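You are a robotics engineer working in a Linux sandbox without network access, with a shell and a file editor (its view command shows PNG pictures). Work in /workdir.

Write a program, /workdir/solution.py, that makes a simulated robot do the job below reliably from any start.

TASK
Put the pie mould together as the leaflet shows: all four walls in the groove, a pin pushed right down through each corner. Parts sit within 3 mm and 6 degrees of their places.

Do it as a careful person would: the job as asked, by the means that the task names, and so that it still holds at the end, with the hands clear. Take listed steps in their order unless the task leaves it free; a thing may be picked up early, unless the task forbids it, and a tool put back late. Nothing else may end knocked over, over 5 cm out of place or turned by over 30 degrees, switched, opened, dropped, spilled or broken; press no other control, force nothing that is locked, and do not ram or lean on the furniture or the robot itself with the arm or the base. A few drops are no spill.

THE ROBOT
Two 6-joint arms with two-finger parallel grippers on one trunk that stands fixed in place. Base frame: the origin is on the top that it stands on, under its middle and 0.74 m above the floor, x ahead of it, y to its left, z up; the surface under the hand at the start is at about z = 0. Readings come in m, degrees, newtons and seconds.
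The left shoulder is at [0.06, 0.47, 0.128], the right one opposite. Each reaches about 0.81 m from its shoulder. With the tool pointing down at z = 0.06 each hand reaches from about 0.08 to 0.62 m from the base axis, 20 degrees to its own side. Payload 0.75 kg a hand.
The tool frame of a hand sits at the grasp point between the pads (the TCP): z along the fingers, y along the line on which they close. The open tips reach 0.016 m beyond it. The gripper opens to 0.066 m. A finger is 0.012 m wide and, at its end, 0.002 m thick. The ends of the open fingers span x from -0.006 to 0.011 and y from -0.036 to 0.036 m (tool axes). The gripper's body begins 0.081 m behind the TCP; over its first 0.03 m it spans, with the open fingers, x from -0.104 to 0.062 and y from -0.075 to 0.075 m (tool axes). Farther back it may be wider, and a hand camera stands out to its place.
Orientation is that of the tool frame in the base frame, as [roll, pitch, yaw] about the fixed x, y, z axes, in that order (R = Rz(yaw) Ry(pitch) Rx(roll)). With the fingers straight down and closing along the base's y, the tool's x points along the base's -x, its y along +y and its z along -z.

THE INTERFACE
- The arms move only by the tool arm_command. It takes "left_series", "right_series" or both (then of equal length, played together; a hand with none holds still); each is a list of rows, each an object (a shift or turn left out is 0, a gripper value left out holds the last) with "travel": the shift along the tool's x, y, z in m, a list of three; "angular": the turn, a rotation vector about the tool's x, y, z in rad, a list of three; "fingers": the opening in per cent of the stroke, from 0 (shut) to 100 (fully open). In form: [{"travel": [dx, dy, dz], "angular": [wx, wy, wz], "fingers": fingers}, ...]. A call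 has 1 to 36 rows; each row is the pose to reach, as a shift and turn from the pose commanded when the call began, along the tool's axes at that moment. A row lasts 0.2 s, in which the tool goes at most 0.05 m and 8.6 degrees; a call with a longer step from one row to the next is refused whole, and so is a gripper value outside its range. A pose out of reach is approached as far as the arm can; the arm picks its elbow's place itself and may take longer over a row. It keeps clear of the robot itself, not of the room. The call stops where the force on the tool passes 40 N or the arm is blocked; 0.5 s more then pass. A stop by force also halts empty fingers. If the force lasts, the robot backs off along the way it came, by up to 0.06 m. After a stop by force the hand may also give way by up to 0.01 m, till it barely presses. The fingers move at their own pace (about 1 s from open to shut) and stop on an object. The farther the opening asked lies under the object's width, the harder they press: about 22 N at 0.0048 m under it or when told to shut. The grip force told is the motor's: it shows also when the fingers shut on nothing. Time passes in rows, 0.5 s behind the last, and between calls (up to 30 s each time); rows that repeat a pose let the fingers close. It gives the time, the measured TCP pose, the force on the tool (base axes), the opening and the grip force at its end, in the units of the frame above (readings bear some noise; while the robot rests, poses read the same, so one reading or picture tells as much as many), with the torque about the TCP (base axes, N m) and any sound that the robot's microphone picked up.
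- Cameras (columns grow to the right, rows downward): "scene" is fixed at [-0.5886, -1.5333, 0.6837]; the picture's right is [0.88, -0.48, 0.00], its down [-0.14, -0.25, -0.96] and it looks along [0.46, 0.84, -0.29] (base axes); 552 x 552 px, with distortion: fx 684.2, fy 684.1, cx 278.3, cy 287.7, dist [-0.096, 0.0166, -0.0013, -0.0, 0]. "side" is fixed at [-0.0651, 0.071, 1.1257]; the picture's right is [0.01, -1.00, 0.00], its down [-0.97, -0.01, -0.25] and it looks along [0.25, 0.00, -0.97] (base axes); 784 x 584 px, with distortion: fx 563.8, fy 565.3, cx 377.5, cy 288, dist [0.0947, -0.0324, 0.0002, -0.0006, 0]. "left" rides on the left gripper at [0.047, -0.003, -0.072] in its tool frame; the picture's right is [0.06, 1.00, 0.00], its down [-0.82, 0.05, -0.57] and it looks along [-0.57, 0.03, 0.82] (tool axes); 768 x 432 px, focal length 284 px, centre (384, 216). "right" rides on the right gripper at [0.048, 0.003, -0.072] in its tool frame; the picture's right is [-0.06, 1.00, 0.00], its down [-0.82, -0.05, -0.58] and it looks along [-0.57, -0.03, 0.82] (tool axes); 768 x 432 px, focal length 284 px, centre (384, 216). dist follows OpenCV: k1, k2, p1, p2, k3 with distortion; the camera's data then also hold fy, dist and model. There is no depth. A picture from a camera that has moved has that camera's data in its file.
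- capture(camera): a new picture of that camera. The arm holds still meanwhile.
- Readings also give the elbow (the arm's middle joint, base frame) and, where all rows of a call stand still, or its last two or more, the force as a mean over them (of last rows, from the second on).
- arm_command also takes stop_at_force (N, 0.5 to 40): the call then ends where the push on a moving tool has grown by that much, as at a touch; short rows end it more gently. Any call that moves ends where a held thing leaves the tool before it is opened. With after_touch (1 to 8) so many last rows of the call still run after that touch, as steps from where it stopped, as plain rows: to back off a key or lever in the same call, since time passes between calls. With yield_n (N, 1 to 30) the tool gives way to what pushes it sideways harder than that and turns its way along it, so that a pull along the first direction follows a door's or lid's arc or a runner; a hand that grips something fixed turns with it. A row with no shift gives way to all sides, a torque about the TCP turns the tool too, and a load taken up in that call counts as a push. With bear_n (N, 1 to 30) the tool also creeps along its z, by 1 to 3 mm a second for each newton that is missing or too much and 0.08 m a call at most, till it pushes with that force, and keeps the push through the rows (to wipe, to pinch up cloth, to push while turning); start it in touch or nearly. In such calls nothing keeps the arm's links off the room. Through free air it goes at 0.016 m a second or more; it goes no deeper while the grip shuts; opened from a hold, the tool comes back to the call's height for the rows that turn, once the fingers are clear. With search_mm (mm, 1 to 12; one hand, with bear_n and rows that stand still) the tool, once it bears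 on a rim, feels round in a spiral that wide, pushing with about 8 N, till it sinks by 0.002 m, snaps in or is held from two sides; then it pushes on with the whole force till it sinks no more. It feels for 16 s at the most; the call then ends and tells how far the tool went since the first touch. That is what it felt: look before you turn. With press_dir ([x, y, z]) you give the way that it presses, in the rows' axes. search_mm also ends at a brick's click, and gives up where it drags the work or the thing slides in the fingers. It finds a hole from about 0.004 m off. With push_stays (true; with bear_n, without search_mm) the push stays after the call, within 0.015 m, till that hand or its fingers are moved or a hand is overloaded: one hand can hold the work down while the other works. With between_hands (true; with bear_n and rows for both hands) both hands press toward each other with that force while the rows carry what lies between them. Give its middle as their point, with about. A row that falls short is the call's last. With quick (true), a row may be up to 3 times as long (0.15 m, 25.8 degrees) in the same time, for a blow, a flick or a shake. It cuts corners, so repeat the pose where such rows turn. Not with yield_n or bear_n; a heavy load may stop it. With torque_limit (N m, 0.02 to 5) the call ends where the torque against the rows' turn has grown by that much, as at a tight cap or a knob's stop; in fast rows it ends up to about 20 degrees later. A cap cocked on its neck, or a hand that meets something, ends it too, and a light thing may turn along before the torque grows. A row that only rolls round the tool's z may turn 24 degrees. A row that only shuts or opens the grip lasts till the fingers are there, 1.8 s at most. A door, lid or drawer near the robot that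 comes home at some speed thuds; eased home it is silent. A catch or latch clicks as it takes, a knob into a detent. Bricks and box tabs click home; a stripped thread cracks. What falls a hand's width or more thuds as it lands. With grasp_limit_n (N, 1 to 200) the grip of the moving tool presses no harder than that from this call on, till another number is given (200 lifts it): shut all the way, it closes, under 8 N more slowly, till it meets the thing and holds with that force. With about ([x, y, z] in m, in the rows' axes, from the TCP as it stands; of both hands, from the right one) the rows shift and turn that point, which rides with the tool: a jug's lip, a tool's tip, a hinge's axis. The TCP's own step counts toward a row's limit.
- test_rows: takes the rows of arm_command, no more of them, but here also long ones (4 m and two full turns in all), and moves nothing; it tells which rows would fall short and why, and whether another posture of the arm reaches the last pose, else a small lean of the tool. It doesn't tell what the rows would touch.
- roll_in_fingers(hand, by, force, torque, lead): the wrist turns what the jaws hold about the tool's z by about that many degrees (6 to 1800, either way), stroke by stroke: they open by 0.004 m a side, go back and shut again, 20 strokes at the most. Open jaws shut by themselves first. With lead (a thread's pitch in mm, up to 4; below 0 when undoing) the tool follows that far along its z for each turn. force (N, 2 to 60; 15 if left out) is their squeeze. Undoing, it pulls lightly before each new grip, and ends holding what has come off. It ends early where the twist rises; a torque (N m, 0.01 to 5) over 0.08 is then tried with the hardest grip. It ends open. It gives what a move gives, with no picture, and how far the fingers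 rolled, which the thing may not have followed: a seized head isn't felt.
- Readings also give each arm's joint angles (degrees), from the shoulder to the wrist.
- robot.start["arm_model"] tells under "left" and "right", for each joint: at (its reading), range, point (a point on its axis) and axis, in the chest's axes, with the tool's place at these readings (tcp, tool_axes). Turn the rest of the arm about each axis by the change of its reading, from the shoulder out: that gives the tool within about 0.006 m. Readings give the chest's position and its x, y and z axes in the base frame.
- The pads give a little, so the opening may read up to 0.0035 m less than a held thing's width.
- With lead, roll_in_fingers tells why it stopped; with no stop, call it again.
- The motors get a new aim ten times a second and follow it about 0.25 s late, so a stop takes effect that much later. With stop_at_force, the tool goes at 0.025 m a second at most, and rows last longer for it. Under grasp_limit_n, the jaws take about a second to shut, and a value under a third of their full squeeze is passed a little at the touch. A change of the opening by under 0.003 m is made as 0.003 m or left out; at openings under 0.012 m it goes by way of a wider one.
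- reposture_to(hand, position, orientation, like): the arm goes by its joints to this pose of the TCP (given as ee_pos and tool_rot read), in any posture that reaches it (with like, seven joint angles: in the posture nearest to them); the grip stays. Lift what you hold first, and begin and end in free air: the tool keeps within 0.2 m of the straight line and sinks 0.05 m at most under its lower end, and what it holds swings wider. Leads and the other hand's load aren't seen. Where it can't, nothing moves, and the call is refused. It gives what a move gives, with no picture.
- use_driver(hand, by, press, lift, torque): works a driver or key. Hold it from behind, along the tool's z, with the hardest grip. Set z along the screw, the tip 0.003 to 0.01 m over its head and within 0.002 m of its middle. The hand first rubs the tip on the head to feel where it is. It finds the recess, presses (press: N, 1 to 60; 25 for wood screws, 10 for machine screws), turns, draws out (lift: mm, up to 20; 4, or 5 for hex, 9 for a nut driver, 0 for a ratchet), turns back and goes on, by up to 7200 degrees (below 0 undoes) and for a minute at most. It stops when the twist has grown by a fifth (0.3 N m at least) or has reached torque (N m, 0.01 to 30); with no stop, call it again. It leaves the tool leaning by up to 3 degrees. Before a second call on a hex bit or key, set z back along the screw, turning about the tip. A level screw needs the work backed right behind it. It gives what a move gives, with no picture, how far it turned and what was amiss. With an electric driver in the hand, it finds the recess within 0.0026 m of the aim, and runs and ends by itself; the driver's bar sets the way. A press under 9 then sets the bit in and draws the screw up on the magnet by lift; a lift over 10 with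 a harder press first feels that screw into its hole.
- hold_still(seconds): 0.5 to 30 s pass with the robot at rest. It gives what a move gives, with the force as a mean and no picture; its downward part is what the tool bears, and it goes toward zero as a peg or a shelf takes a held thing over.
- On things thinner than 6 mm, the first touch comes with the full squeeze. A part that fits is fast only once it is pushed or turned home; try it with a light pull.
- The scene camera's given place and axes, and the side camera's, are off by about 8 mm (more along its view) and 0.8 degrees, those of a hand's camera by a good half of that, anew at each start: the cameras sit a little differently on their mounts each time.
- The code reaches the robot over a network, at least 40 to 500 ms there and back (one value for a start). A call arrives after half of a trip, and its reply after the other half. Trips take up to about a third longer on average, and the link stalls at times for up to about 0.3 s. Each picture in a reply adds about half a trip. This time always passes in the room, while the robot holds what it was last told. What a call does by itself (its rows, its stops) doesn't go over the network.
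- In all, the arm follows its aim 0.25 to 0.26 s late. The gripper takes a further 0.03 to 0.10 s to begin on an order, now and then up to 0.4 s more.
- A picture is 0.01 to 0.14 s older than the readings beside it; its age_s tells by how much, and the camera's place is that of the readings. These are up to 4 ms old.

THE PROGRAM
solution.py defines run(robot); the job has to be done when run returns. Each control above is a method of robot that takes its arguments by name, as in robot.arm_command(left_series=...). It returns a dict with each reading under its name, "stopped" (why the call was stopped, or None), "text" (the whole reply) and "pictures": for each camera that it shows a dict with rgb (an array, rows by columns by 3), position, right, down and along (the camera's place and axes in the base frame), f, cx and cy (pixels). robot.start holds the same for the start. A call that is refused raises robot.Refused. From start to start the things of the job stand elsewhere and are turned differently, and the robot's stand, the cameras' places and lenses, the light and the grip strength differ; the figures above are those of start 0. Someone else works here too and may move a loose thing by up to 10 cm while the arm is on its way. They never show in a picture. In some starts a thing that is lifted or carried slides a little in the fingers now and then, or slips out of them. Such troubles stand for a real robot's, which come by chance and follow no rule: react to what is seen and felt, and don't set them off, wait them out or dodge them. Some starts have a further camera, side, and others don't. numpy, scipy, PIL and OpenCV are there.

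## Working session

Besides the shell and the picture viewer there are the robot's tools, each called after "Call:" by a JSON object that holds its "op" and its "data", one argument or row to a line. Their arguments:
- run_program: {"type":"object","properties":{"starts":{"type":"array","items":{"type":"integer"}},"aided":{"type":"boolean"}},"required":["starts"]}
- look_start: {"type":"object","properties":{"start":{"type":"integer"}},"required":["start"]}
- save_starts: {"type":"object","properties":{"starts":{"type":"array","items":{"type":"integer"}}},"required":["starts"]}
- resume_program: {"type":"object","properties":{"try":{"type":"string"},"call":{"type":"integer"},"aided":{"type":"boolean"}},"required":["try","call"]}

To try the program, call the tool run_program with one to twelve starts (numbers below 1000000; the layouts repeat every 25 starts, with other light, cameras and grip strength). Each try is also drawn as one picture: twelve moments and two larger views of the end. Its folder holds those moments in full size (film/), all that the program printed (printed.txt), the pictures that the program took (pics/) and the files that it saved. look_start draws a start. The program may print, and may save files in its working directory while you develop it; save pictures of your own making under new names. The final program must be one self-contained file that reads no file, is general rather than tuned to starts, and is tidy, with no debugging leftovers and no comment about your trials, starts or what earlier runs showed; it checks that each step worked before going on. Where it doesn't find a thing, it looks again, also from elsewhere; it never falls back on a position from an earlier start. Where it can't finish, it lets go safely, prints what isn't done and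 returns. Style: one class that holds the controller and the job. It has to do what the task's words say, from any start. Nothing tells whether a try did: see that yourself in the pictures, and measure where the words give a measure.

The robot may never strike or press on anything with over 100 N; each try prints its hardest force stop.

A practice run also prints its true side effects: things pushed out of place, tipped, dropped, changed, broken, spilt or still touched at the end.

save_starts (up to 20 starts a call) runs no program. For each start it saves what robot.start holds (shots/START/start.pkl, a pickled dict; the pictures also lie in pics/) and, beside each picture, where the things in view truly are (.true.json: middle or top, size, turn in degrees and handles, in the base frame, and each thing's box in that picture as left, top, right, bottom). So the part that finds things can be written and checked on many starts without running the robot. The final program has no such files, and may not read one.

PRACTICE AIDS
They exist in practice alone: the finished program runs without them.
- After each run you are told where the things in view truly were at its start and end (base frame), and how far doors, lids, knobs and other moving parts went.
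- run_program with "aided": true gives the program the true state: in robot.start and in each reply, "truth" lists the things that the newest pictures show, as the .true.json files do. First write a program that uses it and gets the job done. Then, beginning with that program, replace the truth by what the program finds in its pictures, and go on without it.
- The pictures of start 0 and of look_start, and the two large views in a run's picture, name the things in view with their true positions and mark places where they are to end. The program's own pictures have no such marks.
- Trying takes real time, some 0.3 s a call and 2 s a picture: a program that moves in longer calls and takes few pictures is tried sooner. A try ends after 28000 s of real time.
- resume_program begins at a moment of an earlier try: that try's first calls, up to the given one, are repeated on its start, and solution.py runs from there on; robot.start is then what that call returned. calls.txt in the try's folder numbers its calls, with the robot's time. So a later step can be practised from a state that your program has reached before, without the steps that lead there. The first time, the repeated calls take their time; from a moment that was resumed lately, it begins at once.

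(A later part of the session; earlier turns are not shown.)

```bash
cd /workdir && cp -r src src_045 && wc -l src/* && cat src/h_job.py
```

```text
   66 src/a_geom.py
  159 src/b_shapes.py
  237 src/c_vision.py
  100 src/d_arm.py
  260 src/e_core.py
   92 src/f_plan.py
  100 src/g_find.py
  488 src/h_job.py
 1502 total

    # ------------------------------------------------------------ handling parts

    def kind(self, part):
        return KINDS[self.things[part].model]

    def rise(self, hand, height, pace=0.008):
        self.follow(hand, self.line(hand, frame(height * Z) @ self.pose(hand), pace), free=False)

    def inspect(self, hand, station, parts=(), first=False):
        """Look at a station, which may have been nudged, and at some parts; tell which of those were recognised."""
        view = self.look(hand)
        self.doubt(station, NUDGE * (1 if first else 0.6))
        result = None if first else self.observe(view, station, self.stock(station), 0.36)
        if first or not result.good and result.seen > 20:
            self.locate(view, station)
        return {part for part in parts if self.observe(view, part, least=0.3, mishaps=self.mishaps(hand, part)).good}

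    def mishaps(self, hand, part):
        """What may have become of a part unnoticed: slid in the fingers or its slot, come down in the groove, or caught above it."""
        held, mishaps = part == self.arms[hand].load, []
        seat = min(self.kind(part).seats, key=lambda seat: norm(self.offset(part, seat)[:3]))
        error = self.offset(part, seat)
        if self.things[part].model != 'pin' and norm(error[:3]) < 0.014:
            for one, other in ((0, 0),) if held else itertools.product((0, GROOVE_DEPTH), repeat=2):
                pitch = (one - other) / (2 * self.kind(part).half)
                rest = seat @ motion(error * (0, 1, 0, 1, 0, 1) + (0, 0, (one + other) / 2, 0, pitch, 0))
                mishaps.append((nearer(self.between(part, 'base') @ rest), SLIDE * 0.3 if held else PERCH))
        elif self.things[part].model == 'long wall' and not held:
            mishaps.append((frame(), LENGTHWISE))
        return mishaps + [(frame(), SLIDE)] * held

    def approach(self, hand, station, goal, heights, parts=(), opening=None):
        """Come down over a goal, a function of the estimate, looking again at each height; tell which parts showed each time."""
        self.park(OTHER[hand])
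        self.travel(hand, frame(heights[0] * Z) @ goal(), opening)
        return self.inspect(hand, station, parts, first=True) & self.descend(hand, station, goal, heights[1:], parts)

    def descend(self, hand, station, goal, heights, parts):
        seen = set(parts)
        for height in heights:
            self.settle(hand, frame(height * Z) @ goal(), 2.5 * MM, pace=0.008)
            seen &= self.inspect(hand, station, parts)
        return seen

    def take_hold(self, hand, part, grasp):
        """Shut the fingers on a part, which then lies flat between them."""
        arm, kind = self.arms[hand], self.kind(part)
        self.grip(hand, 0, 6)
        if not HELD_WIDTH[0] < arm.width < HELD_WIDTH[1]:
            raise RuntimeError(f'the fingers missed {part}')
        within = self.between(hand, part)
        rotation = turn(Y * turn_vector(within[:3, :3] @ grasp[:3, :3])[1]) @ grasp[:3, :3].T
        centre = carry(within, kind.grasp) * (1, 0, 1)
        self.attach(part, hand, frame(centre - rotation @ kind.grasp, rotation), spread((1.5, 0.6, 1.5), (1, 2, 1)),
                    pivot=frame(rotation=rotation))
        self.doubt(hand, spread(0.5, 0.3))
        arm.load, arm.tries = part, 0

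    def lose(self, part):
        """Forget where a part is. It is to be looked for in its seat and in its slot, the nearer of them first."""
        thing, kind, last = self.things[part], self.kind(part), self.pose(part)
        seat = next(seat for model, seat in self.vacancies() if model == thing.model)
        haunts = [('base', seat, 3 * kind.play), (kind.store, thing.slot, 2 * kind.play)]
        thing.haunts = itertools.cycle(sorted(haunts, key=lambda haunt: norm((self.pose(haunt[0]) @ haunt[1] - last)[:2, 3])))
        self.attach(part, None, NOWHERE, np.zeros(6))

    def fetch(self, hand, part, seat):
        """Take a part from the next place where it may stand."""
        self.put_back(hand)
        station, place, play = next(self.things[part].haunts)
        self.attach(part, station, place, play)
        kind, grasp = self.kind(part), self.choose_grasp(hand, part, seat)

        def goal():
            return self.pose(part) @ grasp

        if not self.approach(hand, station, goal, (kind.clear + 0.05, kind.clear), [part], kind.opening):
            self.attach(part, None, NOWHERE, np.zeros(6))
            raise RuntimeError(f'{part} is not to be seen in the {station}')
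        self.descend(hand, station, goal, [0.002], [part])
        self.trim(hand, goal(), 0 * Z)
        self.take_hold(hand, part, grasp)
        self.draw(hand, part, station, place)
        self.rise(hand, 0.083)

    def draw(self, hand, part, station, place):
        """Stand the held part upright and begin to draw it out. If it binds and lifts the station, set that down and let go."""
        foot = self.pose(station) @ place @ frame(self.offset(part, place, station)[:3])
        for up in (0.002, 0.022):
            self.follow(hand, self.line(hand, self.goal_for(hand, frame(up * Z) @ foot), 0.004), free=False)
        self.doubt(station, NUDGE)
        self.doubt(part, SLIDE * 0.3)
        view = self.look(hand)
        result = self.observe(view, station, self.stock(station))
        if not result.good and result.seen > 20:
            self.rise(hand, -0.022, 0.003)
            self.arms[hand].load = None
            self.lose(part)
            raise RuntimeError(f'the {station} does not stay where it is when {part} is drawn')
        self.observe(view, part, least=0.3)

    def goal_for(self, hand, place):
        """The tool's pose that puts what it holds at a place."""
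        return place @ self.between(self.arms[hand].load, hand)

    def face(self, hand, place):
        """The held part fits a place either way round: count the handier way as its own."""
        goals = np.array([self.goal_for(hand, place @ side) for side in (frame(), HALF_TURN)])
        if (strain(hand, goals) + crowding(goals, hand_balls(0), self.obstacles())).argmin():
            thing = self.things[self.arms[hand].load]
            thing.after = thing.after @ HALF_TURN

    def offset(self, part, seat, station='base'):
        """How a part lies against its seat: shifts and turns along the seat's axes."""
        return six_of(nearer(inv(seat) @ self.between(station, part)))

    def lower(self, hand, goal, stir=0.0):
        """Go down into contact, stirring the foot of the held part round by so much; the arm gives, and the part may shift."""
        load = self.arms[hand].load
        path = np.array(self.line(hand, goal, 0.0025))
        if stir:
            shares = np.linspace(0, 1, 31)[1:, None]
            angles, radii = shares * 10 * math.pi, stir * np.minimum(1, np.minimum(0.4 + 2 * shares, 6 - 6 * shares))
            circling = radii * np.c_[np.cos(angles), np.sin(angles), 0 * angles] @ self.wrist_steps(hand, self.between(hand, load)[:3, 3]).T
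            path = self.arms[hand].q + shares * (path[-1] - self.arms[hand].q) + circling
        self.follow(hand, path, free=False)
        self.doubt(hand, spread(0.5, 0.3))
        self.doubt(load, SLIDE * 0.3 + spread((0, 0.3, 0), (0.5, 0, 0.5)))

    def aim(self, hand, goal):
        """Bring the foot of the held part exactly over its place at a goal."""
        self.trim(hand, goal, self.between(hand, self.arms[hand].load)[:3, 3])

    def put_back(self, hand):
        """Return the held part, if there is one, to its slot in the store."""
        arm = self.arms[hand]
        if not arm.load:
            return
        part, kind, slot = arm.load, self.kind(arm.load), self.things[arm.load].slot

        def goal(up=0.0):
            return self.goal_for(hand, frame(up * Z) @ self.pose(kind.store) @ slot)

        self.face(hand, goal(0.03) @ self.between(hand, part))
        for _ in range(4):
            self.doubt(part, SLIDE)
            self.approach(hand, kind.store, goal, (0.115, 0.07, kind.rim + 0.008), [part])
            self.aim(hand, goal(kind.rim + 0.006))
            self.lower(hand, goal(kind.rim - 0.008), 0.0 if kind is KINDS['pin'] else STIR)
            self.lower(hand, goal(0.008))
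            self.inspect(hand, kind.store, [part])
            error = self.offset(part, slot, kind.store)
            if error[2] < 0.012 and norm(error[:2]) < 0.005:
                self.lower(hand, goal())
                self.attach(part, kind.store, slot, kind.play)
                arm.load, self.things[part].haunts = None, itertools.repeat((kind.store, slot, kind.play))
                self.grip(hand, kind.opening)
                return self.rise(hand, kind.clear + 0.012)
            self.rise(hand, 0.06)
        raise RuntimeError(f'{part} does not go back into the {kind.store}')

    # ------------------------------------------------------------ the steps of the job

    def slide_base(self, hand, lip, way):
        """Pinch the base by its outer lip and slide it along a way."""
        self.approach(hand, 'base', lambda: self.pose('base') @ lip, (0.1, 0.05, 0.018), opening=0.011)
        goal = self.pose('base') @ lip
        self.trim(hand, frame(0.018 * Z) @ goal, 0.012 * Z)
        self.follow(hand, self.line(hand, goal, 0.003), free=False)
        self.grip(hand, 0)
        if not 0.003 < self.arms[hand].width < 0.009:
            raise RuntimeError('the fingers missed the lip of the base')
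        held = self.between('base', hand)
        self.follow(hand, [self.joints_for(hand, pose @ held) for pose in way[1:]], free=False)
        now = self.pose(hand) @ inv(held)
        self.attach('base', None, level(now[0, 3], now[1, 3], 0, yaw_of(now)), STATION_ERROR * 0.3)
        self.grip(hand, 0.011)
        self.rise(hand, 0.1)
        self.inspect(hand, 'base', first=True)

    def seat_wall(self, hand, wall, seat):
        """Lower the held wall into the groove; a long one comes in from the side, past the short ones' knuckles."""
        kind = self.kind(wall)
        aside = 0.009 if kind is KINDS['long wall'] else 0.0

        def goal(out, up):
            return self.goal_for(hand, self.pose('base') @ seat @ frame((0, out, up)))

        self.face(hand, self.pose('base') @ frame(0.03 * Z) @ seat)
        self.doubt(wall, SLIDE)
        self.approach(hand, 'base', lambda: goal(aside, 0), (kind.hover, (kind.hover + 0.02) / 2, 0.02), [wall])
        if aside:
            self.aim(hand, goal(aside, 0.02))
            self.follow(hand, self.line(hand, goal(0, 0.018), 0.0015))
            self.inspect(hand, 'base', [wall])
        self.aim(hand, goal(0, 0.016))
        self.lower(hand, goal(0, 0.003), STIR)
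        self.lower(hand, goal(0, -0.002))
        self.leave_upright(hand, wall, seat)

    def height_off(self, wall, seat):
        """How far the higher end of a wall is above the floor of the groove."""
        error = self.offset(wall, seat)
        return error[2] + abs(error[4]) * self.kind(wall).half

    def leave_upright(self, hand, wall, seat):
        """Bring a wall that is held in the groove right down and upright, and let go in two stages so that it stays so.

        The far end of a long wall is out of sight; pulling the wall against the near socket takes it off the far one."""
        pull = 0.07 * (inv(seat) @ self.between('base', hand))[0, 3] if self.kind(wall) is KINDS['long wall'] else 0.0
        for attempt in range(5):
            self.inspect(hand, 'base', [wall])
            error, down = self.offset(wall, seat), self.height_off(wall, seat) < 5.5 * MM
            if not down and attempt > 1:
                raise RuntimeError(f'{wall} does not go down into the groove')
            if down and not pull and (abs(error[3]) < 1.0 * DEG or attempt == 4):
                break
            if down:
                foot, pull = frame(error[:3] * (1, 1, 0) + pull * X), 0.0
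            else:
                foot = frame(-2 * MM * Z)
            self.lower(hand, self.goal_for(hand, self.pose('base') @ seat @ foot), 0.0 if down else 1.5 * STIR)
        arm, foot = self.arms[hand], seat @ frame(np.clip(error[:3], -MM, MM))
        above, arm.load = inv(self.pose('base')) @ self.goal_for(hand, self.pose('base') @ foot), None
        self.seated[wall] = seat
        self.stand(wall, np.clip(error[0], -MM, MM))
        self.grip(hand, 0.006)
        self.inspect(hand, 'base')
        self.trim(hand, self.pose('base') @ above, 0 * Z)
        self.grip(hand, 0.02)
        self.rise(hand, self.kind(wall).clear + 0.012)

    def stand(self, wall, along, perch=(0, 0)):
        """Enter a wall as standing in the groove, where it is free to lean; a perch is the height and pitch it is caught at."""
        place = self.seated[wall] @ motion((along, 0, perch[0], 0, perch[1], 0))
        self.attach(wall, 'base', place, FREE_LEAN)

    def walls_at(self, seat):
        """The short and the long wall that meet at a corner."""
        return [min((wall for wall in self.seated if self.things[wall].model == model),
                    key=lambda wall: norm((self.seated[wall] - seat)[:2, 3])) for model in ('short wall', 'long wall')]

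    def loose_walls(self):
        pinned = {wall for part, seat in self.seated.items() if self.things[part].model == 'pin' for wall in self.walls_at(seat)}
        return [part for part in self.seated if self.things[part].model != 'pin' and part not in pinned]

    def oversee(self, hand, parts):
        """Look along the whole mould from above, from both ends if need be; tell which parts were recognised."""
        lookouts = np.array([self.pose('base') @ side @ pointing_down((-0.075, 0, 0.19)) for side in (frame(), HALF_TURN)])
        costs, seen = strain(hand, lookouts) + crowding(lookouts, hand_balls(STROKE), self.obstacles()), set()
        self.park(OTHER[hand])
        for index in np.argsort(costs):
            if seen != set(parts) and costs[index] < costs.min() + 3:
                self.travel(hand, lookouts[index], STROKE)
                seen |= self.inspect(hand, 'base', [part for part in parts if part not in seen], first=True)
        return seen

    def straighten_walls(self, hand, some):
        """Stand up the walls that have tipped inward in the groove, and then those of some that have tipped outward."""
        for _ in range(5):
            walls = self.loose_walls()
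            for wall in walls:
                self.stand(wall, self.offset(wall, self.seated[wall])[0])
            seen = self.oversee(OTHER[hand] if self.arms[hand].load else hand, walls)
            leans = {wall: self.offset(wall, self.seated[wall])[3] for wall in seen}
            tipped = [wall for wall in seen if leans[wall] > TIPPED or wall in some and leans[wall] < -TIPPED
                      or self.height_off(wall, self.seated[wall]) > 5 * MM]
            if not tipped:
                return
            self.straighten(max(tipped, key=leans.get))

    def straighten(self, wall):
        """Take a tipped wall by its top with the handier hand, preferably a free one, and stand it up."""
        kind, seat, obstacles = self.kind(wall), self.seated[wall], self.obstacles(self.loose_walls())
        options = {hand: self.awkwardness(hand, self.pose('base') @ seat, kind, obstacles) for hand in HANDS}
        hand = min(HANDS, key=lambda hand: options[hand][0].min() + (2 if self.arms[hand].load else 0))
        costs, holds = options[hand]
        grasp = holds[np.unravel_index(costs.argmin(), costs.shape)]
        self.put_back(hand)

        def goal():
            return self.pose('base') @ seat @ grasp

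        self.doubt(wall, FREE_LEAN)
        self.approach(hand, 'base', goal, (kind.clear + 0.012, 0.002), [wall], 0.044)
        self.trim(hand, goal(), 0 * Z)
        self.stand(wall, self.offset(wall, seat)[0], self.offset(wall, seat)[[2, 4]])
        self.take_hold(hand, wall, grasp)
        if kind is KINDS['long wall'] or not any(self.kind(other) is KINDS['long wall'] for other in self.seated):
            del self.seated[wall]
        self.leave_upright(hand, wall, seat)

    def leans(self, hand, walls):
        """Look at the base and, anew, at those of these walls that are loose; tell how far each of them leans inward."""
        loose = [wall for wall in walls if wall in self.loose_walls()]
        for wall in loose:
            self.stand(wall, self.offset(wall, self.seated[wall])[0])
        seen = self.inspect(hand, 'base', loose)
        return [self.offset(wall, self.seated[wall])[3] if wall in seen else 0.0 for wall in walls]

    def spot_mouth(self, view, seat, within):
        """Where the mouth of the top knuckle at a corner is, against the point of a seated pin; None if it is not seen."""
        self.attach('mouth', 'base', seat @ frame(MOUTH_HEIGHT * Z), spread((within, within, 0.3), 0.1), 'mouth')
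        return (self.between('base', 'mouth') - seat)[:3, 3] if self.observe(view, 'mouth', least=0.42).good else None

    def find_mouth(self, view, seat):
        mouth = self.spot_mouth(view, seat, 2.5)
        if mouth is None:
            raise RuntimeError('the mouth of the corner is not to be seen')
        return mouth

    def measure_pin(self, hand, pin, seat):
        """Hold the pin in front of the base's plain floor, and find how it hangs in the fingers."""
        facing = -(inv(self.pose('base')) @ self.goal_for(hand, self.pose('base') @ seat))[0, 0]
        for x, y in itertools.islice(self.backdrops, 3):
            over = frame((-x * seat[0, 3] - 0.03 * facing, -y * seat[1, 3], 0)) @ seat
            self.doubt(pin, SLIDE * 0.3)
            if pin in self.approach(hand, 'base', lambda: self.goal_for(hand, self.pose('base') @ over), (0.107,), [pin]):
                view = self.look(hand)
                swing = pin_swing(view, self.between(view.camera, pin))
                if swing is not None:
                    self.things[pin].after = self.things[pin].after @ swing
                    return
        raise RuntimeError(f'the point of {pin} is not to be seen')

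    def enter_pin(self, hand, pin, seat):
        """Dip the point of the held pin into the top knuckle of a corner; tell whether it went in."""
        def goal(shift):
            return self.goal_for(hand, self.pose('base') @ frame(shift) @ seat)

        self.measure_pin(hand, pin, seat)
        self.settle(hand, goal(0.104 * Z), 2.5 * MM, pace=0.012)
        if abs(self.leans(hand, self.walls_at(seat))[1]) > TIPPED + 0.6 * DEG:
            raise RuntimeError('a long wall has tipped')
        self.follow(hand, self.line(hand, goal(self.find_mouth(self.look(hand), seat) * (1, 1, 0) + 0.088 * Z), 0.004))
        entry = goal(self.find_mouth(self.look(hand), seat) + np.sign(seat[:3, 3]) * (-0.7 * MM, 0.7 * MM, 0))
        point = self.between(hand, pin)[:3, 3]
        self.trim(hand, entry, point, dip=True)
        q, lowered = self.arms[hand].q, self.dipped(hand, point, carry(entry, point)[2] - 0.012)[0]
        self.follow(hand, [q + share * (lowered - q) for share in eased(7)], free=False)
        view = self.look(hand)
        self.find_mouth(view, seat)
        mouth = self.between(pin, 'mouth')[:3, 3]
        return norm(mouth[:2]) < 4 * MM and mouth[2] > 6.5 * MM and threaded(view, self.between(view.camera, 'mouth'))

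    def seat_pin(self, hand, pin, seat):
        """Feed the held pin through both knuckles of a corner and push it down to its seat."""
        short = self.walls_at(seat)[0]
        self.face(hand, self.pose('base') @ frame(0.05 * Z) @ seat)
        for _ in range(3):
            if self.enter_pin(hand, pin, seat):
                break
            self.rise(hand, 0.03)
        else:
            raise RuntimeError(f'{pin} does not find the corner')
        entry, lean = self.between('base', 'mouth')[:3, 3] - seat[:3, 3], self.leans(hand, [short])[0]
        for up, share in ((0.052, 0.5), (0.033, 0.0), (-0.004, 0.0)):
            outward = np.clip(-0.03 * lean - 0.7 * MM, -0.7 * MM, 2.5 * MM) if up > 0 else 0.0
            for stir in (0.0, 0.7 * STIR):
                shift = entry * (share, share, 0) + outward * np.sign(seat[0, 3]) * X + up * Z
                self.lower(hand, self.goal_for(hand, self.pose('base') @ frame(shift) @ seat), stir)
                lean = self.leans(hand, [short])[0]
                if self.offset(pin, seat)[2] < up + 6.5 * MM:
                    break
            else:
                raise RuntimeError(f'{pin} does not go down')
            if up < 0.04 and abs(lean) > TIPPED + DEG:
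                raise RuntimeError(f'{pin} has missed the lower knuckle')
        self.arms[hand].load, self.seated[pin] = None, seat
        self.attach(pin, 'base', seat, np.zeros(6))
        self.grip(hand, 0.016)
        self.rise(hand, 0.04)
        self.check_pin(hand, pin)

    def check_pin(self, hand, pin):
        """See from just above that a pin is right down in its corner, turned as it should be, and that no mouth gapes beside it."""
        seat = self.seated[pin]
        self.attach(pin, 'base', seat, spread((1.5, 1.5, 3), (1, 1, 5)))
        seen = self.inspect(hand, 'base', [pin]) or self.inspect(hand, 'base', [pin])
        error, mouth = self.offset(pin, seat), self.spot_mouth(self.look(hand), seat, 4)
        if not seen or error[2] > 3 * MM or abs(error[5]) > 4.2 * DEG or mouth is not None and norm(mouth[:2]) > 4.5 * MM:
            del self.seated[pin]
            self.lose(pin)
            raise RuntimeError(f'{pin} is not home in its corner')

    # ------------------------------------------------------------ the job

    def vacancies(self):
        """The seats that are still empty, in the order of the leaflet, each with its kind of part."""
        return [(model, seat) for model, kind in KINDS.items() for seat in kind.seats
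                if not any(seat is taken for taken in self.seated.values())]

    def survey(self):
        """Get to know the cameras and the table, and share the work out between the hands."""
        for hand in HANDS:
            self.follow(hand, self.line(hand, RESTS[hand]))
        for hand in HANDS:
            self.calibrate(hand)
        self.find(STATIONS, HANDS)
        self.hands = {model: 'left' if self.pose(kind.store)[1, 3] > 0 else 'right' for model, kind in KINDS.items()}

    def install(self, model, seat):
        """Put a part of a kind into a seat, after whatever has to be found or set right first."""
        if not self.hands:
            self.survey()
        if self.mislaid:
            self.find(self.mislaid)
            self.mislaid.clear()
        parts = [name for name, thing in self.things.items() if thing.model == model and name not in self.seated]
        hand = next((hand for hand in HANDS if self.arms[hand].load in parts), self.hands[model])
        if self.things[parts[0]].parent in (None, 'base'):
            self.fetch(hand, parts[0], seat)
        for _ in range(2 if len(self.seated) <= 2 else 0):
            plan = self.plan_slide()
            if plan:
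                self.slide_base(*plan)
        if model != 'short wall' and self.loose_walls():
            self.straighten_walls(hand, self.walls_at(seat) if model == 'pin' else [])
        arm = self.arms[hand]
        if arm.load not in parts or arm.tries == 2:
            arm.tries = 0
            self.fetch(hand, parts[0], seat)
        arm.tries += 1
        (self.seat_pin if model == 'pin' else self.seat_wall)(hand, arm.load, seat)

    def review(self, pin):
        """Come back to a pin, which the later work may have shaken round or up."""
        hand, seat = self.hands['pin'], self.seated[pin]
        grasp = self.choose_grasp(hand, pin, seat)
        self.approach(hand, 'base', lambda: self.pose('base') @ seat @ grasp, (0.06, 0.04), opening=0.025)
        self.check_pin(hand, pin)

    def assemble(self):
        while self.vacancies():
            self.install(*self.vacancies()[0])
        for pin in [part for part in self.seated if self.things[part].model == 'pin'][:-1]:
            self.review(pin)

    def lay_down(self, hand):
        """Bring what a hand still holds down to the table beside the hand's shoulder, and let go."""
        if self.arms[hand].load:
            spots = np.array([pointing_down((x, SIDES[hand] * y, self.kind(self.arms[hand].load).grasp[2] + 0.004))
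                              for x in (0.22, 0.26, 0.3) for y in np.arange(0.1, 0.56, 0.03)])
            spot = spots[(crowding(spots, self.balls(hand), self.obstacles()) + strain(hand, spots)).argmin()]
            self.travel(hand, frame(0.11 * Z) @ spot)
            self.follow(hand, self.line(hand, spot, 0.008), free=False)
            self.arms[hand].load = None
            self.grip(hand, 0.04)
            self.rise(hand, 0.12)

    def back_off(self, hand):
        """After a setback, take a hand straight up out of the work with what it holds, unless that is locked in."""
        arm = self.arms[hand]
        if arm.load in self.seated:
            self.stand(arm.load, 0.0)
            arm.load = None
        elif arm.load and arm.width < HELD_WIDTH[0]:
            self.lose(arm.load)
            arm.load = None
        if not arm.load and arm.opening < 0.01:
            self.grip(hand, 0.02)
        height, clear = self.pose(hand)[2, 3], self.kind(arm.load).grasp[2] + 0.1 if arm.load else 0.16
        if height < clear:
            self.rise(hand, clear - height)

    def attempt(self, step, *arguments):
        """Carry out a step, and back off after a setback; tell whether it went well."""
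        try:
            step(*arguments)
            return True
        except (RuntimeError, ValueError, self.robot.Refused) as setback:
            print(f'Setback: {setback}.')
        for hand in HANDS * 2 if step != self.back_off else ():
            self.attempt(self.back_off, hand)
        return False

    def run(self):
        done = any(self.attempt(self.assemble) for _ in range(PATIENCE))
        for hand in HANDS:
            for step in (self.put_back, self.lay_down, self.park):
                self.attempt(step, hand)
        missing = ', '.join(model for model, _ in self.vacancies())
        print('The mould is together.' if done else f'Not put in: {missing}.' if missing else 'The pins are in, but not checked.')


def run(robot):
    MouldJob(robot).run()
```

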